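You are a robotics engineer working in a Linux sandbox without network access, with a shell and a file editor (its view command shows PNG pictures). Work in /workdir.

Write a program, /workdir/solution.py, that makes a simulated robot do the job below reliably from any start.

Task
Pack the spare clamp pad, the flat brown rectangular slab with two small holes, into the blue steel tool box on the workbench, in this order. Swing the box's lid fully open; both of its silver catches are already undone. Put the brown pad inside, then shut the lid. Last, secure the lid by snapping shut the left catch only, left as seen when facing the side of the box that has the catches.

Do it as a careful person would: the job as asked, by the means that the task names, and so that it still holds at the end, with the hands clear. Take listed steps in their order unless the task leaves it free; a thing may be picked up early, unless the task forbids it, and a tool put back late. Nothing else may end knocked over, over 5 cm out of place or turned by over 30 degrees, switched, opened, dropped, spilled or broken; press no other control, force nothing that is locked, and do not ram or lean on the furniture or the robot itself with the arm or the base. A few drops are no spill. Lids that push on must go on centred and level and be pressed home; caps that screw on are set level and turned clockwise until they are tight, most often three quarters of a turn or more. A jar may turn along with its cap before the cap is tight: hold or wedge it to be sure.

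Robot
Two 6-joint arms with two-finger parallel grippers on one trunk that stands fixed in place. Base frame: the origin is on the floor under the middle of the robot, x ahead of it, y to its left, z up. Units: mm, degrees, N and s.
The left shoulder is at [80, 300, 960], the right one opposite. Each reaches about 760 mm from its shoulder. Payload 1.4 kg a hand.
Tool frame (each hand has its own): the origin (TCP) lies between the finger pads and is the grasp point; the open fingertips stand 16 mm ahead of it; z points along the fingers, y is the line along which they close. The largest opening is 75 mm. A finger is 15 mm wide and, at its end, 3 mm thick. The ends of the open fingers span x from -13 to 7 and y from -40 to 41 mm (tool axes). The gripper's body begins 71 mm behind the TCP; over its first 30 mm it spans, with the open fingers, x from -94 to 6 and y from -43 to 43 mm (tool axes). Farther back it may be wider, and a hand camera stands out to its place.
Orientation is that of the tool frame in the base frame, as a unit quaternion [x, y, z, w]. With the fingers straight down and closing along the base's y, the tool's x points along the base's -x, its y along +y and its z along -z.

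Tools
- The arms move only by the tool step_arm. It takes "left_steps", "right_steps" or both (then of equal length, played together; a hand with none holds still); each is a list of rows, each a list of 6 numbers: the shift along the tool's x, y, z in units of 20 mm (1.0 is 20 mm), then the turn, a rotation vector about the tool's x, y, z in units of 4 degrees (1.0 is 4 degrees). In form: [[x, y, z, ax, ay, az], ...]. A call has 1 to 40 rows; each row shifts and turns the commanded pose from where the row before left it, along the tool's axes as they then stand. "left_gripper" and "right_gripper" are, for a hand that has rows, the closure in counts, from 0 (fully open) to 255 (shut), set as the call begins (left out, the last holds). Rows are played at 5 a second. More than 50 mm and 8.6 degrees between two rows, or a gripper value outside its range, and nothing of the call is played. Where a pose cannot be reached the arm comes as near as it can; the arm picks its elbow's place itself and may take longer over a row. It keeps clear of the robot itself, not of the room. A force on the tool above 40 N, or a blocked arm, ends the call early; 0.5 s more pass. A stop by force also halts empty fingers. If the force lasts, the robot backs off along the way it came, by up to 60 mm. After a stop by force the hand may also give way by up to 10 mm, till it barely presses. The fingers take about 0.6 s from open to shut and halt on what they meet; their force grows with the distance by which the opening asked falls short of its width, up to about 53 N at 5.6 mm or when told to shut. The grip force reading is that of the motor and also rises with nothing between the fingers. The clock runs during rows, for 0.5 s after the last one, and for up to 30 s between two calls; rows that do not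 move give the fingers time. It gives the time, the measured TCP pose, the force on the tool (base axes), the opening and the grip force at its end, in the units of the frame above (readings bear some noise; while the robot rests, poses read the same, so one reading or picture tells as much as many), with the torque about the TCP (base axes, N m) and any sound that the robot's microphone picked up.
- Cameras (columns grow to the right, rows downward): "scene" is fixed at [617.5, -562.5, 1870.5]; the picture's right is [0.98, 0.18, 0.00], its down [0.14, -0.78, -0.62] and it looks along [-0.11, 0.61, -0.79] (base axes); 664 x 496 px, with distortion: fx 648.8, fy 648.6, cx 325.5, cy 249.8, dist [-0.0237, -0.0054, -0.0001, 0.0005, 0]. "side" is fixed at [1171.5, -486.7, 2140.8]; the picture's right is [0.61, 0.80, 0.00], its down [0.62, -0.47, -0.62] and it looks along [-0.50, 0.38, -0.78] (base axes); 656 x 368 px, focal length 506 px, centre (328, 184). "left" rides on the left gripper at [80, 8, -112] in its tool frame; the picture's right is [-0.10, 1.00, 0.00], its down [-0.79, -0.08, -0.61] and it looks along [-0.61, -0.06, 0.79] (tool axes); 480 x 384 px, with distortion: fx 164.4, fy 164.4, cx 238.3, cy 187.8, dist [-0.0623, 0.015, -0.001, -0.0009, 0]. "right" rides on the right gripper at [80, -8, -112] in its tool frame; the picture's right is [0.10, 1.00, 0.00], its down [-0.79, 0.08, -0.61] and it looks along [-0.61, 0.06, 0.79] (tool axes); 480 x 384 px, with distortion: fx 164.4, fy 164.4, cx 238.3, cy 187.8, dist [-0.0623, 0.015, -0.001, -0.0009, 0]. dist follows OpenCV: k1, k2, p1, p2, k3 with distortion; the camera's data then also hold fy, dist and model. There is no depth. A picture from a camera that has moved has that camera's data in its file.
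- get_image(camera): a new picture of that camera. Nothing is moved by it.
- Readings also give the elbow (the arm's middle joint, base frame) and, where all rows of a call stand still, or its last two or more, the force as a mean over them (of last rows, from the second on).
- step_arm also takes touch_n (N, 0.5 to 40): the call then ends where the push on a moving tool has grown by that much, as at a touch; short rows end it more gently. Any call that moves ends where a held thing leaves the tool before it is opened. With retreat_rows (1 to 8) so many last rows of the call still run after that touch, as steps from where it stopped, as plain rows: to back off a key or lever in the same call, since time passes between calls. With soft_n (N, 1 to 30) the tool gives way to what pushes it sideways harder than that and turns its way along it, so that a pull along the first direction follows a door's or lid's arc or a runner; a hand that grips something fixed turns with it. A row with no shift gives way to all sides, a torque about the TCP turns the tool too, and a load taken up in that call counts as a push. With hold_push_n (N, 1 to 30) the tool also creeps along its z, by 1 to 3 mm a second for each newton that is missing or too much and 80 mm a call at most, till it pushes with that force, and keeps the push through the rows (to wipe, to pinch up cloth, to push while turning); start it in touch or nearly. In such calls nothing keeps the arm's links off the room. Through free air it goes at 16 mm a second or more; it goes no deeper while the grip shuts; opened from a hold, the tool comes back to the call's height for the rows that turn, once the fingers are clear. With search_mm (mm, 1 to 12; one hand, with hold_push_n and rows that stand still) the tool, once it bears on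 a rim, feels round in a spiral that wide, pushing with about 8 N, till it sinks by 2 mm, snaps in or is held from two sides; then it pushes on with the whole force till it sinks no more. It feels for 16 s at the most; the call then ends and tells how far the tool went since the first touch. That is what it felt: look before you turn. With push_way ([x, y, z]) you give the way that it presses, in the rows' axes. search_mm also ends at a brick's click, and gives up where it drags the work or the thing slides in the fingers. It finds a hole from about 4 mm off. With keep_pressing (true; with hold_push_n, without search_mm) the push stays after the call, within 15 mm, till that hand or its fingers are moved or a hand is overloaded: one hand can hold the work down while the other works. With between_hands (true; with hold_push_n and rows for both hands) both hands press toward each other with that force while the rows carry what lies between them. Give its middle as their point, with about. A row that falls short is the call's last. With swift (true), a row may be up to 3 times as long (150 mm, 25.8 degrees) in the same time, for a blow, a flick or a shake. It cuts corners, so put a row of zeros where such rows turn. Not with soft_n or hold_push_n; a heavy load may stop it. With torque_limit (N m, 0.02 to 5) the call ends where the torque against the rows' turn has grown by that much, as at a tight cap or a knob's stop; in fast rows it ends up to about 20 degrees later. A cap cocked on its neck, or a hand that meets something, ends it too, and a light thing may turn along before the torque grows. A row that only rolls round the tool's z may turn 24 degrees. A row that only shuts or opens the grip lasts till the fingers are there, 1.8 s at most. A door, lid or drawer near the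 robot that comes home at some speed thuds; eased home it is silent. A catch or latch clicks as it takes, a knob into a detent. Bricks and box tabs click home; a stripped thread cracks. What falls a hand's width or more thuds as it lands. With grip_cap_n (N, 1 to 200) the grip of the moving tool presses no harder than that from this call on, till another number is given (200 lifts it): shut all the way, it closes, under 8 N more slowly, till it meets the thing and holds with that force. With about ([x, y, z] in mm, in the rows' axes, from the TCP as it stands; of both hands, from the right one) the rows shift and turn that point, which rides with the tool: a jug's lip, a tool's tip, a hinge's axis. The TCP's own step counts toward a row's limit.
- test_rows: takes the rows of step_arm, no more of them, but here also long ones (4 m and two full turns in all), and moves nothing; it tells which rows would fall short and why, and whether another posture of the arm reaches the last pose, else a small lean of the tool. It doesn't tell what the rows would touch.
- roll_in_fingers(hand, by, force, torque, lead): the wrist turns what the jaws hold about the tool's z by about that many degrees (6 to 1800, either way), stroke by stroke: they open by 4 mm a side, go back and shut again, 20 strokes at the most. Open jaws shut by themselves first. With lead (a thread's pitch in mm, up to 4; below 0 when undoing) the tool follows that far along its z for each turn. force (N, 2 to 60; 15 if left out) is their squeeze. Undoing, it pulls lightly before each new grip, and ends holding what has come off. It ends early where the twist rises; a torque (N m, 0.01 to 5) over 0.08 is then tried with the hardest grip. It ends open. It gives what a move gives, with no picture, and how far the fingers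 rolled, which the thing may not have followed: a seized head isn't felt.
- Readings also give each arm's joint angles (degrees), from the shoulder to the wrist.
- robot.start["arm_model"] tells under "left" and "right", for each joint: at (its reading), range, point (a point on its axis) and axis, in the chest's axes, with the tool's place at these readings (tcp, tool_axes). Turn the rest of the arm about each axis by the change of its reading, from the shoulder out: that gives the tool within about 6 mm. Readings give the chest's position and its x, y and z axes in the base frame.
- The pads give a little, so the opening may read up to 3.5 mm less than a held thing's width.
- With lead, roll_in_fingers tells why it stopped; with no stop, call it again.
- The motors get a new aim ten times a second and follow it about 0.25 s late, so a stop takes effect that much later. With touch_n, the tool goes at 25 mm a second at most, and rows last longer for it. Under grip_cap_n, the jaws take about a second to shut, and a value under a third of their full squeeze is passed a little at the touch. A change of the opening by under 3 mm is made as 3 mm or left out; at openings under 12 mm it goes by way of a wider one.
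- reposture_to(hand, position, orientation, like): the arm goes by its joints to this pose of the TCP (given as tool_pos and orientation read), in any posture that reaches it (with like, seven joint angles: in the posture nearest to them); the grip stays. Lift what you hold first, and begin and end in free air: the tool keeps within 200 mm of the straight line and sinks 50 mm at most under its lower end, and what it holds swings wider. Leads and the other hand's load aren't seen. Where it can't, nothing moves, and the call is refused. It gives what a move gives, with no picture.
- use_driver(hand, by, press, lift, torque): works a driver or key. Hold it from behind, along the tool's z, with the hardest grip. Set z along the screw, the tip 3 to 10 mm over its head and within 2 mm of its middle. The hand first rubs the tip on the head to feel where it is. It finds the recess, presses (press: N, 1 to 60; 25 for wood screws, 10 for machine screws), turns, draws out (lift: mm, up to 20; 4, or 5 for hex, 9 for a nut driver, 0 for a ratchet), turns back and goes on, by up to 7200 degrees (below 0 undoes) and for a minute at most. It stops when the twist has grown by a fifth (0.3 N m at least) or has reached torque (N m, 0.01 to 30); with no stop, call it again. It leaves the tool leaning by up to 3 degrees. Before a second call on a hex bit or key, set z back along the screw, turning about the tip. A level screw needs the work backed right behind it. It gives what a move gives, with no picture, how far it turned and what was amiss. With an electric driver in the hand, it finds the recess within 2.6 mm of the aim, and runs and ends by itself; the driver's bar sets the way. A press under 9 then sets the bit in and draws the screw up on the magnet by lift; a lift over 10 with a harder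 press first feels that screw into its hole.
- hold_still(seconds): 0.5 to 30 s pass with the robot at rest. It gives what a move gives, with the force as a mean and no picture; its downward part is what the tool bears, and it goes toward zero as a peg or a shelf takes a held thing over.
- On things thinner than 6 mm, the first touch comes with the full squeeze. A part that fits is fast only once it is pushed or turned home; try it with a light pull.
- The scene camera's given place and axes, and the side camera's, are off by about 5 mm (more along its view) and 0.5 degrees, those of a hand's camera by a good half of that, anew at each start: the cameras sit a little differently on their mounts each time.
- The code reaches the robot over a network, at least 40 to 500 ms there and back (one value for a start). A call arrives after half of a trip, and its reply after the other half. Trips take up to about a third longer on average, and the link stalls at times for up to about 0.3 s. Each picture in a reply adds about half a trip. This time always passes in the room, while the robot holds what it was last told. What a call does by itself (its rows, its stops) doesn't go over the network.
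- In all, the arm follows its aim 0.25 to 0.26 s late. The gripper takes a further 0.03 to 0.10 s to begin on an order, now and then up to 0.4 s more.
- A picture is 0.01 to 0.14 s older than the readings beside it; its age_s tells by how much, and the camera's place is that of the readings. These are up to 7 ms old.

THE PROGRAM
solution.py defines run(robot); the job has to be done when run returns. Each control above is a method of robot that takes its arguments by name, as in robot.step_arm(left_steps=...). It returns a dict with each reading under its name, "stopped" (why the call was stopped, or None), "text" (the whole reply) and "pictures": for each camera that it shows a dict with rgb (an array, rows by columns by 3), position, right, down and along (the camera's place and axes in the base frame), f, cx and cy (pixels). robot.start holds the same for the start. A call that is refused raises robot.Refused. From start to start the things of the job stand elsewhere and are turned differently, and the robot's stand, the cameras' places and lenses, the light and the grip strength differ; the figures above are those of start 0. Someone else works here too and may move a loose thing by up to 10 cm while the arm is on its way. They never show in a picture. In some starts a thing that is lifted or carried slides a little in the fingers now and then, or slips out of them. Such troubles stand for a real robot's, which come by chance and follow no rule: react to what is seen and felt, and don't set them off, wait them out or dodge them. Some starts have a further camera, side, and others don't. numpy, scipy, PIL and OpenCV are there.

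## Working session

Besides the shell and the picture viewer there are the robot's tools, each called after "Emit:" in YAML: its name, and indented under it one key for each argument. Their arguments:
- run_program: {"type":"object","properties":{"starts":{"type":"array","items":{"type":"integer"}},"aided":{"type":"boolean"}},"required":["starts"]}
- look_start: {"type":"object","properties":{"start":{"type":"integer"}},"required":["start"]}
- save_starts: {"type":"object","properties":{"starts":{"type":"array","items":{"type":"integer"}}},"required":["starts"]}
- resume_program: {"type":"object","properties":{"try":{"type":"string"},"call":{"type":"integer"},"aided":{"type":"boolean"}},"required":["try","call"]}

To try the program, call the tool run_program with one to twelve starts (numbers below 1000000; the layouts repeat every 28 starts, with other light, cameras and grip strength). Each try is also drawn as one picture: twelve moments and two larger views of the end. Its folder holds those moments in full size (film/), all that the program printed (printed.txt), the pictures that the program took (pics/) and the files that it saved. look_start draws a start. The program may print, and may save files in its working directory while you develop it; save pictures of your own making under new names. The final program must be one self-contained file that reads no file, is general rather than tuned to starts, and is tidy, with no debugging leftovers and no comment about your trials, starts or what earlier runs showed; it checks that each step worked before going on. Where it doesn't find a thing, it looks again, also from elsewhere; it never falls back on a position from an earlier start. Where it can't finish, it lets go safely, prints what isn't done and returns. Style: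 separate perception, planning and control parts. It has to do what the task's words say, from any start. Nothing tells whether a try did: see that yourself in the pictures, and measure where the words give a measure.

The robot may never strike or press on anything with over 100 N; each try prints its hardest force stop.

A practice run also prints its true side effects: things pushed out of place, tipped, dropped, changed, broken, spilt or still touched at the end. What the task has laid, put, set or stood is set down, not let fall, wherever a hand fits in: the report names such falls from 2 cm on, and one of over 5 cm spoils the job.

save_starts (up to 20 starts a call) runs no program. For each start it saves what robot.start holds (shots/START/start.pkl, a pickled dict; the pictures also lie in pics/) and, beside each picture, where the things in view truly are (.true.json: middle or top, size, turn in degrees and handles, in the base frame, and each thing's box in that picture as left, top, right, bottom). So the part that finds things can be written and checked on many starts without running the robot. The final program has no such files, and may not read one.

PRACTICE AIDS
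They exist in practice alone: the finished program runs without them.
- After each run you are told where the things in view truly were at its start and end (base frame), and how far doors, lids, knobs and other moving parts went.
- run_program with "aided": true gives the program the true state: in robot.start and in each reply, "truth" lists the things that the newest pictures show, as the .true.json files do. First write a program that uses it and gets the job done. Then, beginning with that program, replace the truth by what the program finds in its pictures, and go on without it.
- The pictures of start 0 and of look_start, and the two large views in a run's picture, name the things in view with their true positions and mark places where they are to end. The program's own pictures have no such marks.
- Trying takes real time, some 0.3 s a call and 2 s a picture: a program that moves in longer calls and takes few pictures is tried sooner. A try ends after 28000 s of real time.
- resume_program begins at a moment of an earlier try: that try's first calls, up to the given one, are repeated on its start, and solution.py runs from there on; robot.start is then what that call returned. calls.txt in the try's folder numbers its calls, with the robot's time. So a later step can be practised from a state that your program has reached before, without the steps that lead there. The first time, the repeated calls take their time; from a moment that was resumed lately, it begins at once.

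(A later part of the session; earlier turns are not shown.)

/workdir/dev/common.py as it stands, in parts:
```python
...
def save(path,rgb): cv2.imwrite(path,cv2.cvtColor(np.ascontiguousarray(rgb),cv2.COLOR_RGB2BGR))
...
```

Emit:
run_program:
  starts: [924021,924022,924025,924026]

```text
start 924021: the program ran to its end; ended at 342 s after 135 calls; force stops 0; side effects: none; picture: runs/032_start924021/film.png
truly, at the start (base frame, mm): tool box lid middle [655.0, 138.0, 1051.0], turned to -0.0 degrees (shut 0.0, open 100.0); spare clamp pad middle [539.0, -179.0, 909.0], turned -109.0 degrees; tool box middle [655.0, 141.0, 962.0], turned 0.0 degrees; tool box left catch middle [514.0, 35.0, 984.0], turned to 80.0 degrees (shut 0.0, open 80.0); washer middle [540.0, -295.0, 901.0], turned -90.0 degrees; washer middle [540.0, -330.0, 901.0], turned -90.0 degrees; washer middle [540.0, -260.0, 901.0], turned -90.0 degrees; washer middle [575.0, -295.0, 901.0], turned -90.0 degrees; washer middle [575.0, -260.0, 901.0], turned -90.0 degrees; right workbench drawer middle [648.0, -149.0, 778.0], slid to 0.0 (shut 0.0, open 415.0); bolt middle [720.0, -260.0, 909.0], turned -98.0 degrees; measuring jug middle [700.0, -420.0, 972.0], turned 110.0 degrees; bolt middle [752.0, -260.0, 909.0], turned -92.0 degrees; bolt middle [784.0, -260.0, 909.0], turned -86.0 degrees; left workbench drawer middle [648.0, 509.0, 778.0], slid to 0.0 (shut 0.0, open 415.0); marker pen middle [670.0, 500.0, 909.0], turned -82.0 degrees
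truly, at the end (base frame, mm): tool box lid middle [655.0, 138.0, 1051.0], turned to -0.0 degrees (shut 0.0, open 100.0); spare clamp pad middle [670.0, 137.0, 912.0], turned 164.0 degrees; tool box middle [655.0, 142.0, 962.0], turned 0.0 degrees; tool box left catch middle [535.0, 35.0, 1019.0], turned to 0.0 degrees (shut 0.0, open 80.0); washer middle [540.0, -330.0, 901.0], turned -90.0 degrees; washer middle [540.0, -295.0, 901.0], turned -90.0 degrees; washer middle [540.0, -260.0, 901.0], turned -90.0 degrees; washer middle [575.0, -295.0, 901.0], turned -90.0 degrees; washer middle [575.0, -260.0, 901.0], turned -90.0 degrees; measuring jug middle [700.0, -420.0, 972.0], turned 110.0 degrees; marker pen middle [670.0, 500.0, 909.0], turned -82.0 degrees; parts scale tare button middle [574.0, 725.0, 919.0], slid to -0.0 (shut 0.0, open 2.0)
truly, parts that move: tool box lid turns from 0 (shut) to 100 (open) degrees: -0 at the start, -0 to 100 on the way, -0 at the end; tool box left catch turns from 0 (shut) to 80 (open) degrees: 80 at the start, -0 to 80 on the way, 0 at the end; right workbench drawer slides from 0 (shut) to 415 (open) mm: 0 at the start, 0 to 0 on the way, 0 at the end; left workbench drawer slides from 0 (shut) to 415 (open) mm: 0 at the start, 0 to 0 on the way, 0 at the end; parts scale tare button slides from 0 (shut) to 2 (open) mm: -0 at the start, -0 to -0 on the way, -0 at the end; tool box right catch turns from 0 (shut) to 80 (open) degrees: 80 at the start, 80 to 80 on the way, 80 at the end
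Done.

start 924022: the program ran to its end; ended at 460 s after 199 calls; force stops 0; side effects: none; picture: runs/032_start924022/film.png
truly, at the start (base frame, mm): tool box lid middle [655.0, 38.0, 1051.0], turned to -0.0 degrees (shut 0.0, open 100.0); spare clamp pad middle [526.0, -224.0, 909.0], turned 34.0 degrees; tool box middle [655.0, 41.0, 962.0], turned 0.0 degrees; tool box left catch middle [514.0, -65.0, 984.0], turned to 80.0 degrees (shut 0.0, open 80.0); washer middle [540.0, -360.0, 901.0], turned -90.0 degrees; washer middle [540.0, -395.0, 901.0], turned -90.0 degrees; washer middle [575.0, -360.0, 901.0], turned -90.0 degrees; washer middle [540.0, -430.0, 901.0], turned -90.0 degrees; right workbench drawer middle [648.0, -249.0, 778.0], slid to 0.0 (shut 0.0, open 415.0); marker pen middle [670.0, 400.0, 909.0], turned -82.0 degrees; left workbench drawer middle [648.0, 409.0, 778.0], slid to 0.0 (shut 0.0, open 415.0); bolt middle [720.0, -360.0, 909.0], turned -98.0 degrees; bolt middle [752.0, -360.0, 909.0], turned -92.0 degrees; sponge middle [780.0, 280.0, 916.0]; measuring jug middle [700.0, -520.0, 972.0], turned 110.0 degrees; bolt middle [784.0, -360.0, 909.0], turned -86.0 degrees
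truly, at the end (base frame, mm): tool box lid middle [655.0, 38.0, 1051.0], turned to -0.0 degrees (shut 0.0, open 100.0); spare clamp pad middle [673.0, 28.0, 912.0], turned -9.0 degrees; tool box middle [655.0, 42.0, 962.0], turned 0.0 degrees; tool box left catch middle [535.0, -65.0, 1019.0], turned to 0.0 degrees (shut 0.0, open 80.0); washer middle [540.0, -395.0, 901.0], turned -90.0 degrees; washer middle [540.0, -430.0, 901.0], turned -90.0 degrees; washer middle [540.0, -360.0, 901.0], turned -90.0 degrees; washer middle [575.0, -395.0, 901.0], turned -90.0 degrees; washer middle [575.0, -360.0, 901.0], turned -90.0 degrees; marker pen middle [670.0, 400.0, 909.0], turned -82.0 degrees; measuring jug middle [700.0, -520.0, 972.0], turned 110.0 degrees; left workbench drawer middle [648.0, 409.0, 778.0], slid to 0.0 (shut 0.0, open 415.0); bolt middle [720.0, -360.0, 909.0], turned -98.0 degrees
truly, parts that move: tool box lid turns from 0 (shut) to 100 (open) degrees: -0 at the start, -0 to 100 on the way, -0 at the end; tool box left catch turns from 0 (shut) to 80 (open) degrees: 80 at the start, -0 to 80 on the way, 0 at the end; right workbench drawer slides from 0 (shut) to 415 (open) mm: 0 at the start, 0 to 0 on the way, 0 at the end; left workbench drawer slides from 0 (shut) to 415 (open) mm: 0 at the start, 0 to 0 on the way, 0 at the end; parts scale tare button slides from 0 (shut) to 2 (open) mm: -0 at the start, -0 to -0 on the way, -0 at the end; tool box right catch turns from 0 (shut) to 80 (open) degrees: 80 at the start, 80 to 80 on the way, 80 at the end
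Setback: the pad has slipped out of the fingers
Setback: the left arm was stopped on its way
Done.

start 924025: the program ran to its end; ended at 354 s after 143 calls; force stops 0; side effects: none; picture: runs/032_start924025/film.png
truly, at the start (base frame, mm): tool box lid middle [705.0, 88.0, 1051.0], turned to -0.0 degrees (shut 0.0, open 100.0); spare clamp pad middle [656.0, -113.0, 909.0], turned 23.0 degrees; tool box middle [705.0, 91.0, 962.0], turned 0.0 degrees; tool box left catch middle [564.0, -15.0, 984.0], turned to 80.0 degrees (shut 0.0, open 80.0); washer middle [590.0, -310.0, 901.0], turned -90.0 degrees; washer middle [590.0, -345.0, 901.0], turned -90.0 degrees; washer middle [590.0, -380.0, 901.0], turned -90.0 degrees; washer middle [625.0, -310.0, 901.0], turned -90.0 degrees; washer middle [625.0, -345.0, 901.0], turned -90.0 degrees; right workbench drawer middle [698.0, -199.0, 778.0], slid to 0.0 (shut 0.0, open 415.0); left workbench drawer middle [698.0, 459.0, 778.0], slid to 0.0 (shut 0.0, open 415.0); marker pen middle [720.0, 450.0, 909.0], turned -82.0 degrees; bolt middle [770.0, -310.0, 909.0], turned -98.0 degrees; bolt middle [802.0, -310.0, 909.0], turned -92.0 degrees; measuring jug middle [750.0, -470.0, 972.0], turned 110.0 degrees; sponge middle [830.0, 330.0, 916.0]
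truly, at the end (base frame, mm): tool box lid middle [705.0, 88.0, 1051.0], turned to -0.0 degrees (shut 0.0, open 100.0); spare clamp pad middle [713.0, 71.0, 912.0], turned -23.0 degrees; tool box middle [705.0, 92.0, 962.0], turned 0.0 degrees; tool box left catch middle [585.0, -15.0, 1019.0], turned to 0.0 degrees (shut 0.0, open 80.0); washer middle [590.0, -380.0, 901.0], turned -90.0 degrees; washer middle [590.0, -345.0, 901.0], turned -90.0 degrees; washer middle [590.0, -310.0, 901.0], turned -90.0 degrees; washer middle [625.0, -345.0, 901.0], turned -90.0 degrees; washer middle [625.0, -310.0, 901.0], turned -90.0 degrees; marker pen middle [720.0, 450.0, 909.0], turned -82.0 degrees; measuring jug middle [750.0, -470.0, 972.0], turned 110.0 degrees
truly, parts that move: tool box lid turns from 0 (shut) to 100 (open) degrees: -0 at the start, -0 to 100 on the way, -0 at the end; tool box left catch turns from 0 (shut) to 80 (open) degrees: 80 at the start, -0 to 80 on the way, 0 at the end; right workbench drawer slides from 0 (shut) to 415 (open) mm: 0 at the start, 0 to 0 on the way, 0 at the end; left workbench drawer slides from 0 (shut) to 415 (open) mm: 0 at the start, 0 to 0 on the way, 0 at the end; tool box right catch turns from 0 (shut) to 80 (open) degrees: 80 at the start, 80 to 80 on the way, 80 at the end
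Done.

start 924026: the program ran to its end; ended at 267 s after 112 calls; force stops 0; side effects: none; picture: runs/032_start924026/film.png
truly, at the start (base frame, mm): tool box lid middle [655.0, -62.0, 1051.0], turned to -0.0 degrees (shut 0.0, open 100.0); spare clamp pad middle [608.0, -248.0, 909.0], turned -164.0 degrees; tool box middle [655.0, -59.0, 962.0], turned 0.0 degrees; tool box left catch middle [514.0, -165.0, 984.0], turned to 80.0 degrees (shut 0.0, open 80.0); washer middle [540.0, -460.0, 901.0], turned -90.0 degrees; washer middle [575.0, -460.0, 901.0], turned -90.0 degrees; washer middle [540.0, -495.0, 901.0], turned -90.0 degrees; washer middle [575.0, -495.0, 901.0], turned -90.0 degrees; left workbench drawer middle [648.0, 309.0, 778.0], slid to 0.0 (shut 0.0, open 415.0); washer middle [540.0, -530.0, 901.0], turned -90.0 degrees; marker pen middle [670.0, 300.0, 909.0], turned -82.0 degrees; right workbench drawer middle [648.0, -349.0, 778.0], slid to 0.0 (shut 0.0, open 415.0); parts scale tare button middle [574.0, 525.0, 919.0], slid to -0.0 (shut 0.0, open 2.0); bolt middle [720.0, -460.0, 909.0], turned -98.0 degrees; parts scale middle [660.0, 580.0, 909.0], turned -90.0 degrees; bolt middle [752.0, -460.0, 909.0], turned -92.0 degrees
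truly, at the end (base frame, mm): tool box lid middle [655.0, -62.0, 1051.0], turned to -0.0 degrees (shut 0.0, open 100.0); spare clamp pad middle [663.0, -53.0, 912.0], turned -164.0 degrees; tool box middle [655.0, -59.0, 962.0], turned 0.0 degrees; tool box left catch middle [535.0, -165.0, 1019.0], turned to 0.0 degrees (shut 0.0, open 80.0); washer middle [540.0, -460.0, 901.0], turned -90.0 degrees; washer middle [540.0, -495.0, 901.0], turned -90.0 degrees; washer middle [540.0, -530.0, 901.0], turned -90.0 degrees; washer middle [575.0, -460.0, 901.0], turned -90.0 degrees; washer middle [575.0, -495.0, 901.0], turned -90.0 degrees; parts scale tare button middle [574.0, 525.0, 919.0], slid to -0.0 (shut 0.0, open 2.0); marker pen middle [670.0, 300.0, 909.0], turned -82.0 degrees; parts scale middle [660.0, 580.0, 909.0], turned -90.0 degrees; bolt middle [720.0, -460.0, 909.0], turned -98.0 degrees; right workbench drawer middle [648.0, -349.0, 778.0], slid to 0.0 (shut 0.0, open 415.0); measuring jug middle [700.0, -620.0, 972.0], turned 110.0 degrees
truly, parts that move: tool box lid turns from 0 (shut) to 100 (open) degrees: -0 at the start, -0 to 100 on the way, -0 at the end; tool box left catch turns from 0 (shut) to 80 (open) degrees: 80 at the start, -0 to 80 on the way, 0 at the end; left workbench drawer slides from 0 (shut) to 415 (open) mm: 0 at the start, 0 to 0 on the way, 0 at the end; right workbench drawer slides from 0 (shut) to 415 (open) mm: 0 at the start, 0 to 0 on the way, 0 at the end; parts scale tare button slides from 0 (shut) to 2 (open) mm: -0 at the start, -0 to -0 on the way, -0 at the end; tool box right catch turns from 0 (shut) to 80 (open) degrees: 80 at the start, 80 to 80 on the way, 80 at the end
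Done.
```

```bash
cd /workdir && md5sum solution.py dev/final_c.py; grep -n "^import\|^from" solution.py; grep -n -i "truth\|pickle\|imwrite\|np\.load\|np\.save\|layout\|trial" solution.py; for d in runs/030_* runs/031_* runs/032_*; do echo "$(basename $d): $(tr '\n' '|' < $d/printed.txt)"; done
```

```text
41c5c6f445111743dfc0bfc303394883  solution.py
41c5c6f445111743dfc0bfc303394883  dev/final_c.py
6:import collections
7:import itertools
9:import cv2
10:import numpy as np
11:from scipy.spatial.transform import Rotation
645:    def best_of(self, trial, options):
646:        """Make a trial for each option on the belief as it stands; keep the best outcome and return its score."""
650:            score = trial(option)
740:    def trial(yaw):
745:    return world.best_of(trial, (0, 180))
767:    def trial(come_down):
774:    return world.best_of(trial, {False, world.box_is_propped()})
779:    def trial(tilt):
785:    return world.best_of(trial, (None, 0, PROPPED_TILT))
1531:        def weigh(trial):
1535:                scores[tilt] += trial(tilt)
030_start868000: Done.|
030_start868001: Setback: the pad has slipped out of the fingers|Done.|
030_start868002: Done.|
030_start868003: Done.|
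030_start868004: Done.|
030_start868005: Done.|
030_start868006: Setback: the pad has slipped out of the fingers|Done.|
030_start868009: Done.|
030_start868019: Done.|
030_start868023: Done.|
030_start868024: Done.|
030_start868027: Done.|
031_start896007: Done.|
031_start896008: Done.|
031_start896010: Done.|
031_start896011: Done.|
031_start896012: Done.|
031_start896013: Done.|
031_start896014: Done.|
031_start896015: Done.|
031_start896016: Done.|
031_start896017: Setback: the pad has slipped out of the fingers|Done.|
031_start896018: Done.|
031_start896020: Done.|
032_start924021: Done.|
032_start924022: Setback: the pad has slipped out of the fingers|Setback: the left arm was stopped on its way|Done.|
032_start924025: Done.|
032_start924026: Done.|
```

View /workdir/runs/032_start924022/film.png

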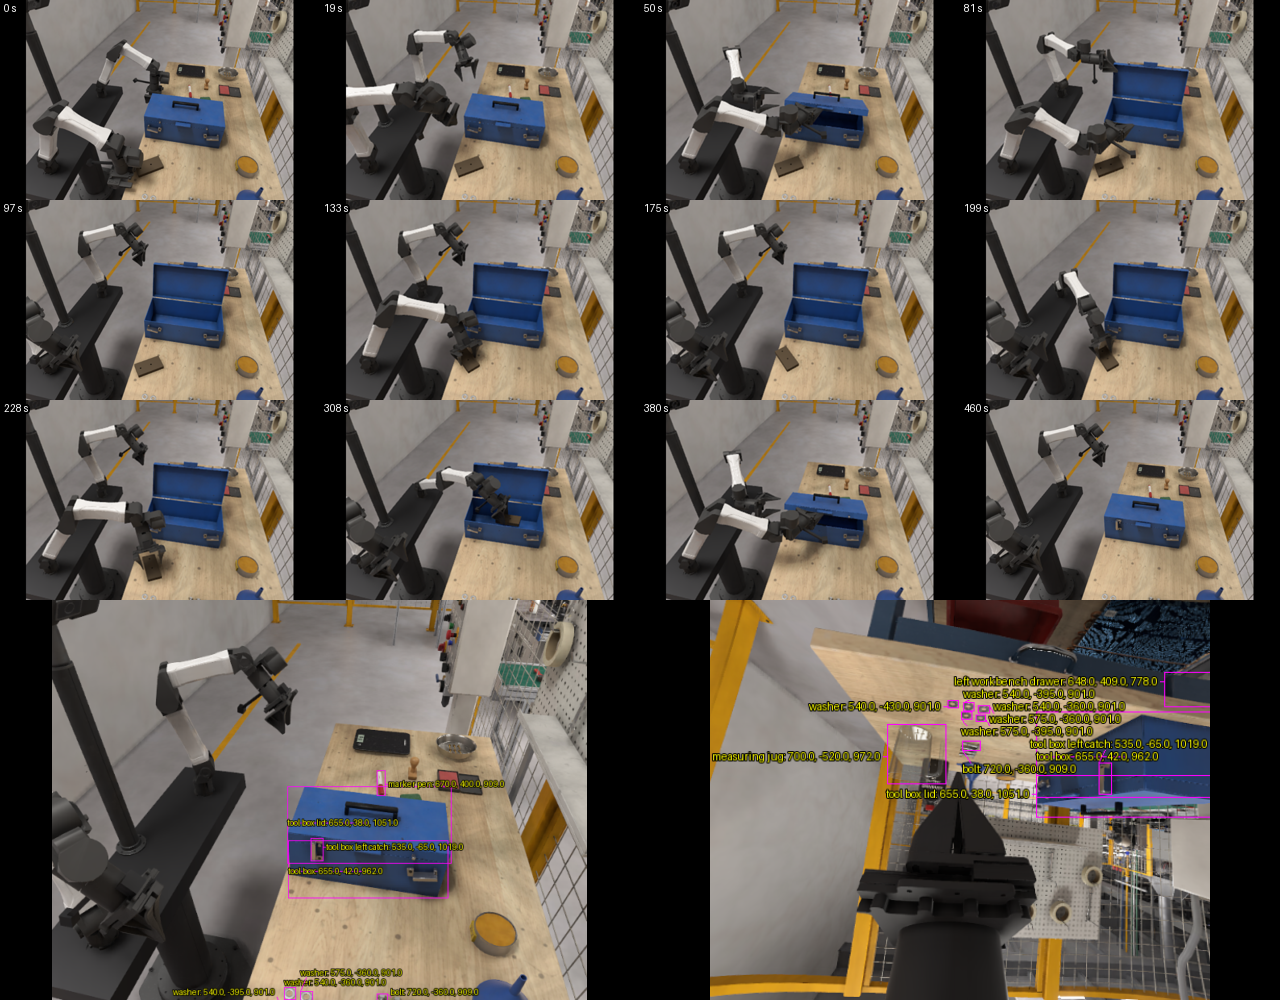

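```bash
cd /workdir && ls runs/032_start924022; ls runs/032_start924022/pics | wc -l; cut -c1-170 runs/032_start924022/calls.txt | sed -n 30,150p; grep -n "was stopped on its way" solution.py
```

```text
calls.txt
film
film.png
pics
printed.txt
solution.py
102
30 73.2 s step_arm
31 74.8 s step_arm
32 76.5 s step_arm
33 78.0 s step_arm
34 79.5 s step_arm
35 81.2 s step_arm
36 83.5 s step_arm
37 89.3 s step_arm
38 95.4 s step_arm
39 95.6 s get_image
40 96.7 s get_image
41 109.2 s step_arm
42 109.4 s get_image
43 111.5 s step_arm
44 111.7 s get_image
45 113.3 s step_arm
46 115.6 s step_arm
47 117.3 s step_arm
48 119.6 s step_arm
49 119.8 s get_image
50 125.0 s step_arm
51 126.9 s step_arm
52 128.4 s step_arm
53 128.6 s get_image
54 131.1 s step_arm
55 132.8 s step_arm
56 135.5 s step_arm
57 135.7 s get_image
58 139.7 s step_arm
59 148.0 s step_arm
60 148.2 s get_image
61 150.7 s step_arm
62 152.2 s step_arm
63 153.7 s step_arm
64 153.8 s get_image
65 155.5 s step_arm
66 157.0 s step_arm
67 159.5 s step_arm
68 161.2 s step_arm
69 162.9 s step_arm
70 166.1 s step_arm
71 175.3 s step_arm
72 175.4 s get_image
73 176.3 s get_image
74 185.4 s step_arm
75 185.6 s get_image
76 188.1 s step_arm
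77 188.3 s get_image
78 190.0 s step_arm
79 191.5 s step_arm
80 193.0 s step_arm
81 195.5 s step_arm
82 197.0 s step_arm
83 198.7 s step_arm
84 201.4 s step_arm
85 201.6 s get_image
86 205.4 s step_arm
87 213.5 s step_arm
88 213.6 s get_image
89 214.8 s get_image
90 222.0 s step_arm
91 222.2 s get_image
92 228.0 s step_arm
93 228.2 s get_image
94 230.2 s step_arm
95 231.8 s step_arm
96 233.3 s step_arm
97 233.5 s get_image
98 237.5 s step_arm
99 237.7 s get_image
100 239.7 s step_arm
101 239.9 s get_image
102 242.5 s step_arm
103 244.2 s step_arm
104 246.5 s step_arm
105 246.6 s get_image
106 251.8 s step_arm
107 253.7 s step_arm
108 253.9 s get_image
109 256.5 s step_arm
110 258.2 s step_arm
111 260.9 s step_arm
112 261.1 s get_image
113 265.2 s step_arm
114 273.5 s step_arm
115 273.6 s get_image
116 276.2 s step_arm
117 277.7 s step_arm
118 279.2 s step_arm
119 279.4 s get_image
120 281.1 s step_arm
121 282.6 s step_arm
122 284.0 s step_arm
123 286.5 s step_arm
124 288.4 s step_arm
125 290.1 s step_arm
126 292.9 s step_arm
127 293.1 s get_image
128 301.6 s step_arm
129 301.8 s get_image
130 302.3 s get_image
131 308.3 s step_arm
132 310.6 s step_arm
133 312.3 s step_arm
134 313.8 s step_arm
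135 313.9 s get_image
136 316.6 s step_arm
137 316.8 s get_image
138 317.3 s get_image
139 319.2 s step_arm
140 320.9 s step_arm
141 324.2 s step_arm
142 324.4 s get_image
143 331.4 s step_arm
144 331.6 s get_image
145 332.0 s get_image
146 333.8 s step_arm
147 335.3 s step_arm
148 337.6 s step_arm
149 339.3 s step_arm
150 341.8 s step_arm
1452:            raise Setback(f"the {hand} arm was stopped on its way")
1483:            raise Setback(f"the {hand} arm was stopped on its way up")
```

```bash
cd /workdir && sed -n 1330,1500p solution.py; ls runs/032_start924022/pics | tr '\n' ' '; cat dev/tr.sh; cat src/z_debug.py
```

```text
            joints = Arm(hand).joints(read)
            self.strain[hand] += self.world.joints.get(hand, joints) - joints
            self.world.joints[hand] = joints
            self.world.opening[hand] = reply[hand + "_opening"]

    def push(self, hand):
        """Roughly how hard a hand bears on something, from the work stored in its joints' strain."""
        arm, joints, strain = Arm(hand), self.world.joints[hand], self.strain[hand]
        lag = norm((arm.tool(joints + strain) - arm.tool(joints))[:3, 3])
        return JOINT_STIFFNESS @ np.radians(strain) ** 2 / max(lag, 25)

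    def look(self, camera):
        view = View(camera, self.robot.get_image(camera=camera)["pictures"][camera], self.gains[camera])
        self.world.hide_arms(view)
        return view

    def _step(self, hand, rows, opening=None, **options):
        if opening is not None:
            options[hand + "_gripper"] = int(round(255 * (1 - opening / FULL_OPENING)))
        try:
            self._note(self.robot.step_arm(**{hand + "_steps": rows}, **options))
        except self.robot.Refused as refusal:
            raise Setback(f"a move was refused: {refusal}") from refusal
        return not (self.reply["stopped"] or any("out of reach" in key for key in self.reply))

    def grip(self, hand, opening, **options):
        self._step(hand, [[0.0] * 6] * 4, opening, **options)

    def follow(self, hand, path, pace=30.0, bearing=False, **options):
        """Play a list of postures at up to pace mm a row, leading each joint by its friction. False if cut short.

        The joints are springs, so a hand that bears on something lags its command by a strain.
        A bearing move keeps that strain and adds to it; any other move lets it fade.
        """
        arm = Arm(hand)
        path = np.vstack([self.world.joints[hand], path])
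        fading = np.linspace(1, bearing, len(path))[:, None] * self.strain[hand]
        steps = rows_through(arm.tool(path + fading)) * ROW_UNITS
        spans = np.maximum(norm(steps[:, :3]) / pace, norm(steps[:, 3:]) / min(6.0, pace / 2.5))
        progress = np.r_[0, np.cumsum(spans + 1e-9)]
        stations = np.column_stack([np.interp(eased(progress[-1]), progress, column)
                                    for column in np.c_[path, fading].T])
        for batch in np.array_split(stations, -(-len(stations) // MAX_ROWS)):
            previous, lead = self.world.joints[hand], self.lead[hand]
            aims = [previous + lead + self.strain[hand]]
            for posture, strain in batch.reshape(-1, 2, 6):
                lead, previous = np.clip(lead + 3 * (posture - previous), -FRICTION_LAG, FRICTION_LAG), posture
                aims.append(posture + lead + strain)
            played = self._step(hand, rows_through(arm.tool(np.array(aims))).tolist(), **options)
            lag = (aims[-1] - self.world.joints[hand]) * played
            self.lead[hand] = lead if bearing else np.clip(lag, -FRICTION_LAG, FRICTION_LAG)
            self.strain[hand] = (lag - lead) * bearing
            if not played:
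                return False
        return True

    def glide(self, hand, tools, pace=12.0, load=0.0, **options):
        """Move in straight lines through true tool poses, against a load in N. False if cut short."""
        corners = [self.world.tool(hand), *tools]
        path = self.world.arm(hand).joints(np.vstack([line(a, b) for a, b in zip(corners, corners[1:])]))
        if joint_slack(path).min() < -6:
            raise Setback(f"a pose is out of the {hand} arm's reach")
        if load:
            way = (corners[-1] - corners[0])[:3, 3]
            path[1:] += Arm(hand).strain(path[0], load * way / norm(way)) - self.strain[hand]
        return self.follow(hand, np.clip(path, JOINT_LOW - 2, JOINT_HIGH + 2), pace, **options)

    def settle(self, hand, tool, tolerance=2.0):
        """Work the hand to a pose in free air until its readings agree with it."""
        for _ in range(3):
            if separation(self.world.tool(hand), tool) < tolerance:
                return
            if not self.glide(hand, [tool]):
                raise Setback(f"the {hand} hand was stopped")

    def push_to(self, hand, tool, stride=20.0, most_force=12.0):
        """Work the hand toward a pose against a resistance. Returns how far it stays short of it."""
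        for _ in range(4 + int(2 * separation(self.world.tool(hand), tool) / stride)):
            if separation(self.world.tool(hand), tool) < 4 or self.push(hand) > most_force:
                break
            if not self.glide(hand, line(self.world.tool(hand), tool, stride, 10)[:1], 8, bearing=True):
                break
        return separation(self.world.tool(hand), tool)

    def relax(self, hand):
        """Take the strain off a hand where it stands."""
        self.glide(hand, [self.world.tool(hand)])

    def angle_reached(self, hand, tool_at):
        """The angle for which tool_at gives the pose nearest to the hand's."""
        angles = np.arange(-40, 130, 0.25)
        return angles[norm((tool_at(angles) @ FINGERTIP - self.world.tool(hand) @ FINGERTIP)[:, :3, 3]).argmin()]

    def swing(self, hand, tool_at, goal, stride, load=0.0, most_force=14.0):
        """Move a hinged part stride by stride until it is at goal or won't give way. Returns its angle.

        load is the force expected to set it going. A hand slightly off its arc is left there,
        since correcting that against friction would shove the box.
        """
        angle = self.angle_reached(hand, tool_at)
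        way, stops, under_way = np.sign(goal - angle), 0, False
        for _ in range(8 + int(2 * abs(goal - angle) / stride)):
            if way * (goal - angle) < max(1, stride / 10) or stops > 2 or self.push(hand) > most_force:
                break
            ahead = angle + way * min(stride, way * (goal - angle) + 0.5)
            aside = shift(*np.clip((self.world.tool(hand) - tool_at(angle))[:3, 3], -2.5, 2.5))
            under_way = self.glide(hand, aside @ tool_at(np.linspace(angle, ahead, 5)[1:]), 8,
                                   0 if under_way else load, bearing=True)
            angle, stops = self.angle_reached(hand, tool_at), stops + (not under_way)
            if separation(tool_at(angle), self.world.tool(hand)) > 25:
                break
        self.world.loosen("box", [3, 3, 1, 0])
        return angle

    def go_to_posture(self, hand, posture, opening=None):
        if joint_slack(posture) < -2:
            raise Setback(f"a pose is out of the {hand} arm's reach")
        widest = max(self.world.opening[hand], opening or 0)
        path = Room(self.world, hand, widest).route(self.world.joints[hand], posture)
        if path is None:
            raise Setback(f"the {hand} arm has no free way")
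        if not self.follow(hand, path, 20 if self.world.pad_holder == hand else 30, opening=opening):
            raise Setback(f"the {hand} arm was stopped on its way")

    def go_to(self, hand, tool, opening=None):
        self.go_to_posture(hand, self.world.arm(hand).joints(tool), opening)

    def rest(self, hand):
        if np.abs(self.world.joints[hand] - rest_posture(hand)).max() > 4:
            self.go_to_posture(hand, rest_posture(hand))

    def rest_hands(self):
        for hand in SIDES:
            if self.world.pad_holder != hand:
                self.rest(hand)

    def back_off(self, hand):
        """Ease a hand off whatever it may touch, by the way that leaves the most room."""
        if min(Room(self.world, hand).gaps(self.world.joints[hand])) < 30:
            self.relax(hand)
            self.glide(hand, [way_out(self.world, hand)])

    def back_off_hands(self):
        for hand in SIDES:
            self.back_off(hand)

    def rise(self, hand):
        """From beside the bench, first back and up, then to the rest posture."""
        arm = Arm(hand)
        back = arm.tool(self.world.joints[hand])
        back[X, 3] = min(back[X, 3], 290)
        up = shift(0, 0, max(0, 990 - back[Z, 3])) @ back
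        if not self.follow(hand, [*arm.joints(np.array([back, up])), rest_posture(hand)], opening=FULL_OPENING):
            raise Setback(f"the {hand} arm was stopped on its way up")


# ======================================================================================
# The job
# ======================================================================================

class Lookout:
    """Keeps the belief up to date, and looks from elsewhere when a picture doesn't show a thing."""

    def __init__(self, rig):
        self.rig, self.world, self.clutter = rig, rig.world, ClutterMap()

    def fixed_views(self):
        for camera in self.rig.fixed_cameras:
            yield self.rig.look(camera)

    def hand_views(self, hand, target, elevations, distance=330):
000_left.json 000_left.png 000_right.json 000_right.png 000_scene.json 000_scene.png 000_side.json 000_side.png 004_scene.json 004_scene.png 005_left.json 005_left.png 008_left.json 008_left.png 009_right.json 009_right.png 012_right.json 012_right.png 015_right.json 015_right.png 026_left.json 026_left.png 027_left.json 027_left.png 053_scene.json 053_scene.png 054_scene.json 054_scene.png 057_right.json 057_right.png 059_right.json 059_right.png 065_right.json 065_right.png 070_right.json 070_right.png 075_right.json 075_right.png 079_left.json 079_left.png 083_left.json 083_left.png 094_scene.json 094_scene.png 095_scene.json 095_scene.png 097_left.json 097_left.png 100_left.json 100_left.png 109_left.json 109_left.png 113_scene.json 113_scene.png 114_scene.json 114_scene.png 116_right.json 116_right.png 119_right.json 119_right.png 123_right.json 123_right.png 125_right.json 125_right.png 127_right.json 127_right.png 132_right.json 132_right.png 135_right.json 135_right.png 140_right.json 140_right.png 144_left.json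 144_left.png 148_left.json 148_left.png 157_left.json 157_left.png 159_left.json 159_left.png 160_left.json 160_left.png 166_left.json 166_left.png 168_left.json 168_left.png 169_scene.json 169_scene.png 173_left.json 173_left.png 175_left.json 175_left.png 176_left.json 176_left.png 189_right.json 189_right.png 212_scene.json 212_scene.png 214_right.json 214_right.png 234_right.json 234_right.png #!/bin/bash
# tr.sh RUN FROM TO [grep -v pattern]
awk -v a=$2 -v b=$3 '{n=substr($1,2)+0; if(n>=a&&n<=b)print}' /workdir/runs/$1/trace.txt | grep -Ev "${4:-zzzz}" | sed -E 's/ +/ /g; s/\[ /\[/g; s/\.0([],\ ])/\1/g; s/^\[([0-9]+) [0-9]+s\]/\1/; s/\. / /g; s/ catch//g' | cut -c1-150


# ---- development only ----
import pickle, os, time
np.set_printoptions(precision=1, suppress=True, linewidth=220)
LOG = []; LINES = []; FITS = []; CLOCK = [0.0]
def _fmt(a):
    if isinstance(a, (float, np.floating)): return '%.2f' % a
    if isinstance(a, np.ndarray) and a.shape == (4, 4): return str(np.r_[a[:3, 3], Rotation.from_matrix(a[:3, :3]).as_euler('ZYX', degrees=True)])
    return str(a)
def trace(*a):
    if a[0] == 'fit':
        _, w, view, parts, matches, agree, surprise, good, due = a
        px = np.vstack([view.project(apply(w._to_camera(view, p, w.mean), m[0])) for p, m in matches.items()])
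        FITS.append((len(LOG) - 1, view.camera, parts, px, agree, good, np.packbits(view.hidden)))
        a = ['fit', view.camera, '+'.join(parts), '%d/%d/%d' % (agree.sum(), due, len(agree)), 'chi', surprise, 'ok' if good else 'REJECTED']
        if 'box' in parts: a += ['box', w.get('box'), 'lid', w.lid_angle(), 'bench', w.bench()]
        if 'pad' in parts: a += ['pad', w.pad()] + (['slid', w.get('pad')] if w.pad_holder else [])
    LINES.append('[%d %.0fs] ' % (len(LOG) - 1, CLOCK[0]) + ' '.join(_fmt(x) for x in a))
def truth_line(t):
    t = {x['name']: x for x in (t['things'] if isinstance(t, dict) else t)}; out = []
    for n in 'tool box', 'spare clamp pad':
        if n in t: out += [n[-3:], t[n]['centre'], t[n].get('yaw'), t[n].get('tilt')]
    for n in t:
        if 'now' in t[n] and 'tool box' in n: out += [n[9:], t[n]['now']]
    return ' '.join(map(str, out))
class Rec:
    def __init__(s, r): s.r = r; s.start = r.start; s.Refused = r.Refused; LOG.append(('start', {}, r.start))
    def __getattr__(s, n):
        f = getattr(s.r, n)
        def g(**k):
            o = f(**k); LOG.append((n, k, o)); CLOCK[0] = o.get('clock', CLOCK[0])
            extra = [l for l in o['text'].split('\n') if not l.startswith(('clock', 'left_', 'right_', 'chest', 'taken')) and 'joints allow' not in l and 'stops so far' not in l]
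            if extra or o['stopped']: trace('NOTE', o['stopped'], extra)
            if o.get('truth') and n == 'get_image': trace('TRUE', truth_line(o['truth']))
            return o
        return g
if 'run' in globals():
    _run = run
    def run(robot):
        t = time.process_time()
        try: _run(Rec(robot))
        finally:
            trace('cpu', time.process_time() - t)
            open('trace.txt', 'w').write('\n'.join(LINES) + '\n')
            for n, k, o in LOG:
                for p in o['pictures'].values(): p['jpg'] = cv2.imencode('.jpg', p.pop('rgb'), [1, 97])[1]
            pickle.dump(LOG, open('log.pkl', 'wb')); pickle.dump(FITS, open('fits.pkl', 'wb'))
```

```bash
cd /workdir && sed -n 1735,1950p solution.py
```

```text
        pivot = (world.box() @ CATCH_PIVOT)[:3, 3]
        if self.lookout.check_catch(itertools.chain([rig.look(hand)], self.lookout.all_views(pivot))) > 8:
            raise Setback("the left catch hasn't snapped shut")


class PadWork:
    """Brings the pad into the open box."""

    def __init__(self, rig, lookout, box_work):
        self.rig, self.world, self.lookout, self.box_work = rig, rig.world, lookout, box_work
        self.planner = self.planned_box = self.taken_from = None

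    def stow(self):
        world = self.world
        self.put_back()
        self.lookout.locate_pad()
        for _ in range(12):
            if in_box(world, world.pad()):
                return
            if not self.box_work.lid_is_open():
                self.box_work.open_lid()
            move = self._next_move()
            try:
                if not self._approach(move):
                    continue
            except Setback:
                self.planner.failed_tools.append(world.pad() @ move.tool)
                raise
            if move.kind == "nudge":
                self._nudge(move)
            else:
                self._grasp(move.hand)
                if pad_is_pinned(world):
                    self._draw_out(move.hand)
                elif move.kind == "relay":
                    self._relay(move.hand, move.goal)
                else:
                    self._lay_in_box(move.hand)
        raise Setback("the pad hasn't got into the box")

    def _next_move(self):
        if self.planner is None or separation(self.planned_box, self.world.box()) > 5:
            self.planner, self.planned_box = PadPlanner(self.world, self.lookout.clutter), self.world.box()
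        move = self.planner.next_move()
        if move is None:
            raise Setback("the pad is out of reach")
        return move

    def _find_again(self, hand):
        if not self.lookout.spot_pad(self.rig.look(hand)):
            self.lookout.locate_pad()

    def _approach(self, move):
        """Come down on the pad in stages, looking each time. False if it no longer lies where it did."""
        rig, world, hand = self.rig, self.world, move.hand
        planned = world.pad()
        rig.rest(other(hand))
        rig.go_to(hand, above(world.arm(hand), planned @ move.tool, 8), 0 if move.kind == "nudge" else FULL_OPENING)
        for _ in range(2):
            hover = world.tool(hand)
            self._find_again(hand)
            if separation(planned, world.pad()) > 12 or separation(hover, world.tool(hand)) > 30:
                return False
            rig.settle(hand, above(world.arm(hand), world.pad() @ move.tool, 4), 2.5)
        rig.glide(hand, [world.pad() @ move.tool], 8)
        if separation(world.tool(hand), world.pad() @ move.tool) > 3.5:
            rig.glide(hand, [world.pad() @ move.tool], 8)
        if separation(world.tool(hand), world.pad() @ move.tool) > 9:
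            raise Setback("the fingers didn't get down beside the pad")
        return True

    def _nudge(self, move):
        rig, world, hand = self.rig, self.world, move.hand
        for tool in world.pad() @ move.goal:
            rig.push_to(hand, tool)
        rig.relax(hand)
        rig.glide(hand, [above(world.arm(hand), world.tool(hand), 9)])
        self._find_again(hand)

    def _holds_pad(self, hand):
        return abs(self.world.opening[hand] - PAD_WIDTH + 1.5) < 4

    def _grasp(self, hand):
        world = self.world
        self.rig.grip(hand, 0)
        if not self._holds_pad(hand):
            self.rig.grip(hand, FULL_OPENING)
            raise Setback("the fingers didn't close on the pad's width")
        self.taken_from = world.pad()
        world.place_pad(world.tool(hand) @ squared_up(inv(world.tool(hand)) @ world.pad()), hand, [3, 0.7, 3, 1, 3, 1])

    def _check_load(self, hand):
        """See how the pad sits in the fingers now, since it may have slid."""
        if not self._holds_pad(hand):
            raise Setback("the pad has slipped out of the fingers")
        self.world.loosen("pad", [6, 0.3, 6, 0.5, 8, 0.5])
        any(self.world.fit(self.rig.look(camera), ("pad",), reach)
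            for camera, reach in ((hand, 40), (self.rig.fixed_cameras[0], 6)))

    def _lift(self, hand):
        self.rig.glide(hand, [above(self.world.arm(hand), self.world.tool(hand), 7)])
        self._check_load(hand)

    def _lower_and_release(self, hand, tool):
        rig, world = self.rig, self.world
        rig.settle(hand, above(world.arm(hand), tool, 3), 3)
        for allowed in 2, 5, 10:
            self._check_load(hand)
            rig.glide(hand, [shift(0, 0, -4 - gap_under(world, tool @ world.load(hand))) @ tool], 6, bearing=True)
            if gap_under(world, world.pad()) < allowed:
                break
        else:
            raise Setback("the pad didn't come down")
        self._release(hand)

    def _release(self, hand):
        rig, world = self.rig, self.world
        if rig.push(hand) > 7:
            rig.relax(hand)
        rig.grip(hand, FULL_OPENING)
        world.place_pad(laid_flat(world, world.pad()))
        rig.glide(hand, [above(world.arm(hand), world.tool(hand), 9)])

    def _draw_out(self, hand):
        """Slide the pad out from under the box, let go of it and see where the box has come to rest."""
        rig, world = self.rig, self.world
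        outward = -world.box()[:3, Y] * [1, 1, 0] * (pad_overlap(world, world.pad()) + 30)
        rig.push_to(hand, shift(*outward) @ world.tool(hand))
        rig.relax(hand)
        self._release(hand)
        self.lookout.check_lid()
        self.lookout.locate_pad()

    def _relay(self, hand, spot):
        world = self.world
        self._lift(hand)
        tool = spot @ inv(world.load(hand))
        self.rig.go_to(hand, above(world.arm(hand), tool, 6))
        self._lower_and_release(hand, tool)
        self._find_again(hand)

    def _carry_over_box(self, hand, degrees):
        """Bring the pad above its place on the box's floor. Returns the tool pose for laying it there."""
        world = self.world
        tool, cost = plan_stowing(world, hand, world.load(hand))
        if cost > self.planner.allowed_cost + 8:
            raise Setback("the pad sits too far askew in the fingers")
        self.rig.go_to(hand, above(world.arm(hand), tool, degrees))
        return tool

    def _lay_in_box(self, hand):
        self._lift(hand)
        self._carry_over_box(hand, 22)
        self._check_load(hand)
        self.lookout.confirm_box(hand, 10)
        self._lower_and_release(hand, self._carry_over_box(hand, 6))
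        self._find_again(hand)

    def put_back(self):
        """Lay a pad that is still held where it was taken from; forget one that is lost."""
        rig, world, hand = self.rig, self.world, self.world.pad_holder
        if hand and self._holds_pad(hand):
            tool = self.taken_from @ inv(world.load(hand))
            rig.go_to(hand, above(world.arm(hand), tool, 6))
            self._lower_and_release(hand, tool)
        world.pad_holder = None
        if hand and world.opening[hand] < PAD_WIDTH:
            world.pad_anchor = None


class Job:
    """The steps in their order, each tried anew after a setback."""

    TRIES = 5

    def __init__(self, robot):
        self.rig = Rig(robot)
        self.lookout = Lookout(self.rig)
        self.box_work = BoxWork(self.rig, self.lookout)
        self.pad_work = PadWork(self.rig, self.lookout, self.box_work)

    def _recover(self):
        """Get clear of everything, with empty hands, and see how the box stands."""
        for action in self.rig.back_off_hands, self.pad_work.put_back, self.lookout.check_lid:
            try:
                action()
            except Setback as setback:
                print("While backing off:", setback)

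    def _attempt(self, step):
        for _ in range(self.TRIES):
            try:
                step()
                return True
            except Setback as setback:
                print("Setback:", setback)
                if step != self.lookout.survey:
                    self._recover()
        return False

    def carry_out(self):
        steps = {"find the tool box": self.lookout.survey,
                 "open the lid": self.box_work.open_lid,
                 "put the pad inside": self.pad_work.stow,
                 "shut the lid": self.box_work.shut_lid,
                 "snap the left catch": self.box_work.latch,
                 "take the hands away": self.rig.rest_hands}
        for done, (name, step) in enumerate(steps.items()):
            if not self._attempt(step):
                print(f"Couldn't {name}. Not done:", ", ".join(list(steps)[done:]))
                return
        print("Done.")


def run(robot):
    Job(robot).carry_out()
```

```bash
cd /workdir && cat > solution.py <<'EOF'
def run(robot):
    print(robot.start["stopped"])
    print(robot.start["text"])
EOF
```

```text
(no output)
```

Emit:
resume_program:
  try: "032_start924022"
  call: 86
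  aided: true

```text
start 924022: the program ran to its end; ended at 205 s after 0 calls; force stops 0; side effects: spare clamp pad was let fall 5 cm into its place; picture: runs/033_start924022/film.png
truly, at the start (base frame, mm): tool box lid middle [655.0, 38.0, 1051.0], turned to -0.0 degrees (shut 0.0, open 100.0); spare clamp pad middle [526.0, -224.0, 909.0], turned 34.0 degrees; tool box middle [655.0, 41.0, 962.0], turned 0.0 degrees; tool box left catch middle [514.0, -65.0, 984.0], turned to 80.0 degrees (shut 0.0, open 80.0); washer middle [540.0, -360.0, 901.0], turned -90.0 degrees; washer middle [540.0, -395.0, 901.0], turned -90.0 degrees; washer middle [575.0, -360.0, 901.0], turned -90.0 degrees; washer middle [540.0, -430.0, 901.0], turned -90.0 degrees; right workbench drawer middle [648.0, -249.0, 778.0], slid to 0.0 (shut 0.0, open 415.0); marker pen middle [670.0, 400.0, 909.0], turned -82.0 degrees; left workbench drawer middle [648.0, 409.0, 778.0], slid to 0.0 (shut 0.0, open 415.0); bolt middle [720.0, -360.0, 909.0], turned -98.0 degrees; bolt middle [752.0, -360.0, 909.0], turned -92.0 degrees; sponge middle [780.0, 280.0, 916.0]; measuring jug middle [700.0, -520.0, 972.0], turned 110.0 degrees; bolt middle [784.0, -360.0, 909.0], turned -86.0 degrees
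truly, at the end (base frame, mm): tool box lid middle [655.0, 184.0, 1120.0], turned to 100.0 degrees (shut 0.0, open 100.0); spare clamp pad middle [490.0, -167.0, 909.0], turned -63.0 degrees; tool box middle [655.0, 41.0, 962.0], turned 0.0 degrees; tool box left catch middle [514.0, -65.0, 984.0], turned to 80.0 degrees (shut 0.0, open 80.0); washer middle [540.0, -360.0, 901.0], turned -90.0 degrees; washer middle [575.0, -360.0, 901.0], turned -90.0 degrees; washer middle [540.0, -395.0, 901.0], turned -90.0 degrees; washer middle [575.0, -395.0, 901.0], turned -90.0 degrees; washer middle [540.0, -430.0, 901.0], turned -90.0 degrees; right workbench drawer middle [648.0, -249.0, 778.0], slid to 0.0 (shut 0.0, open 415.0); tool box right catch middle [796.0, -65.0, 984.0], turned to 80.0 degrees (shut 0.0, open 80.0); bolt middle [720.0, -360.0, 909.0], turned -98.0 degrees; bolt middle [752.0, -360.0, 909.0], turned -92.0 degrees; bolt middle [784.0, -360.0, 909.0], turned -86.0 degrees; bolt middle [816.0, -360.0, 909.0], turned -80.0 degrees; measuring jug middle [700.0, -520.0, 972.0], turned 110.0 degrees
truly, parts that move: tool box lid turns from 0 (shut) to 100 (open) degrees: -0 at the start, -0 to 100 on the way, 100 at the end; tool box left catch turns from 0 (shut) to 80 (open) degrees: 80 at the start, 80 to 80 on the way, 80 at the end; right workbench drawer slides from 0 (shut) to 415 (open) mm: 0 at the start, 0 to 0 on the way, 0 at the end; left workbench drawer slides from 0 (shut) to 415 (open) mm: 0 at the start, 0 to 0 on the way, 0 at the end; tool box right catch turns from 0 (shut) to 80 (open) degrees: 80 at the start, 80 to 80 on the way, 80 at the end
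stopped in row 4 (left hand): the held thing left the tool; the commanded pose is now the measured one
clock: 205.4
left_tool_pos: [504.2, -167.9, 1041.3]
left_orientation: [0.258, 0.824, -0.251, 0.438]
left_wrist_force: [2.4, -1.6, 1.4]
left_moment: [0.03, 0.02, -0.01]
left_opening: 0.0
left_grasp_force: 37.7
left_joint angles: [45.3, 46.3, 0.0, 45.0, 28.1, 88.2, 11.5]
left_elbow: [208.0, 150.0, 1142.0]
right_tool_pos: [336.9, -399.9, 1100.7]
right_orientation: [0.002, 0.938, 0.001, 0.347]
right_wrist_force: [0.9, -0.2, -0.8]
right_moment: [-0.05, -0.05, 0.0]
right_opening: 74.7
right_grasp_force: 0.1
right_joint angles: [-26.3, -15.7, 0.0, 96.1, 62.0, 73.2, -20.3]
right_elbow: [14.1, -276.9, 1214.0]
left joints allow a turn about the tool's z of: [130.0, -100.0]
chest position: [-0.0, -0.0, 959.8]
chest axes: [[1.0, 0.0, 0.0], [0.0, 1.0, 0.0], [0.0, 0.0, 1.0]]
stopped in row 4 (left hand): the held thing left the tool; the commanded pose is now the measured one
```

```bash
cd /workdir && cp dev/final_c.py solution.py && md5sum solution.py && python - <<'EOF'
from PIL import Image
d='runs/032_start924022/pics/'
names=['083_left','094_scene','100_left','109_left','113_scene','116_right']
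W=Image.new('RGB',(3*480,2*384))
for i,n in enumerate(names):
    W.paste(Image.open(d+n+'.png').convert('RGB').resize((480,384)),((i%3)*480,(i//3)*384))
W.save('/tmp/m924022.png')
EOF
```

```text
41c5c6f445111743dfc0bfc303394883  solution.py
```

View /tmp/m924022.png

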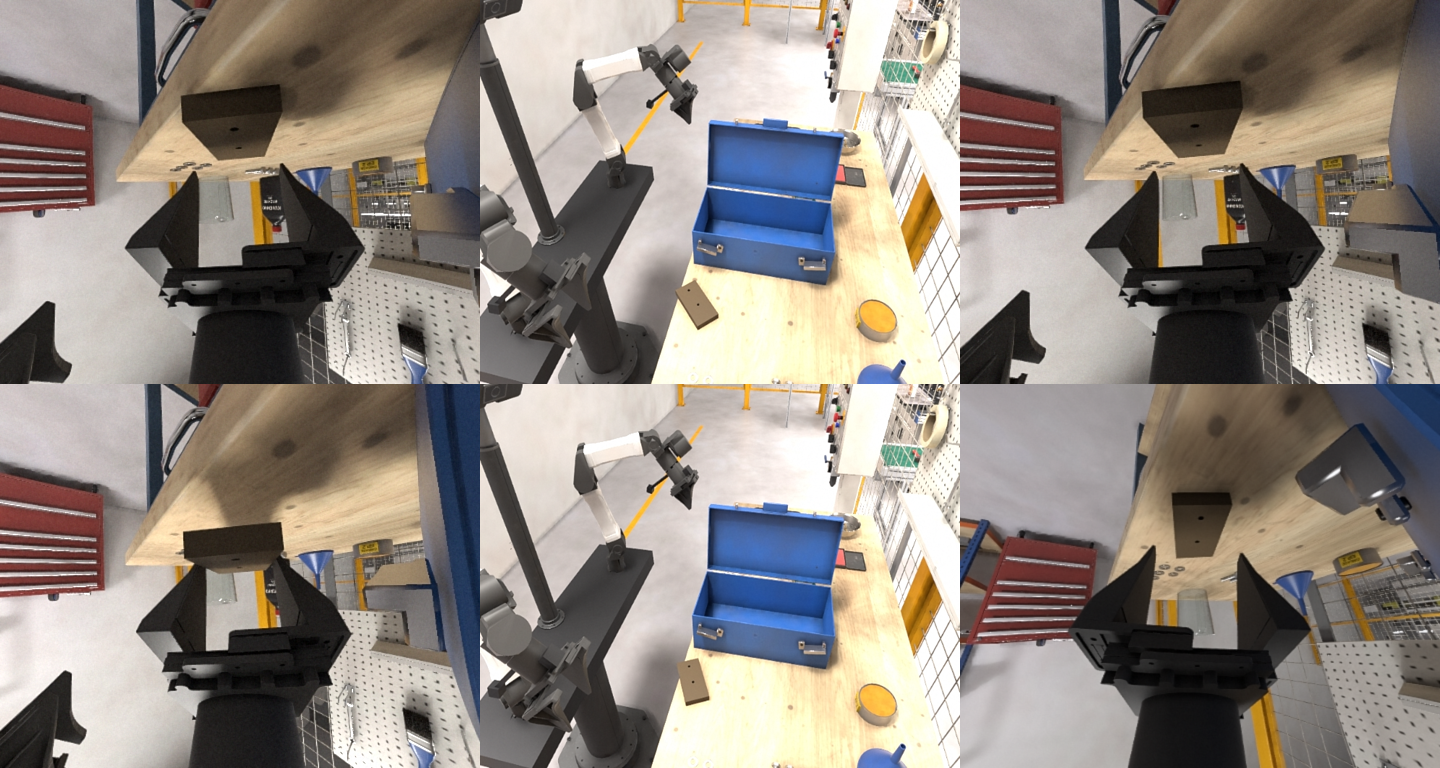

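```bash
cd /workdir && cat > solution.py <<'EOF'
def run(robot):
    s = robot.start
    print(s["stopped"], s["left_tool_pos"], s["left_orientation"], s["left_opening"], s["left_grasp_force"])
    r = robot.get_image(camera="left")
    t = r["truth"]; t = t["things"] if isinstance(t, dict) else t
    print([{k: v for k, v in x.items() if k in ("centre", "yaw", "tilt")} for x in t if "pad" in x["name"]])
    robot.get_image(camera="scene")
    robot.get_image(camera="right")
EOF
```

```text
(no output)
```

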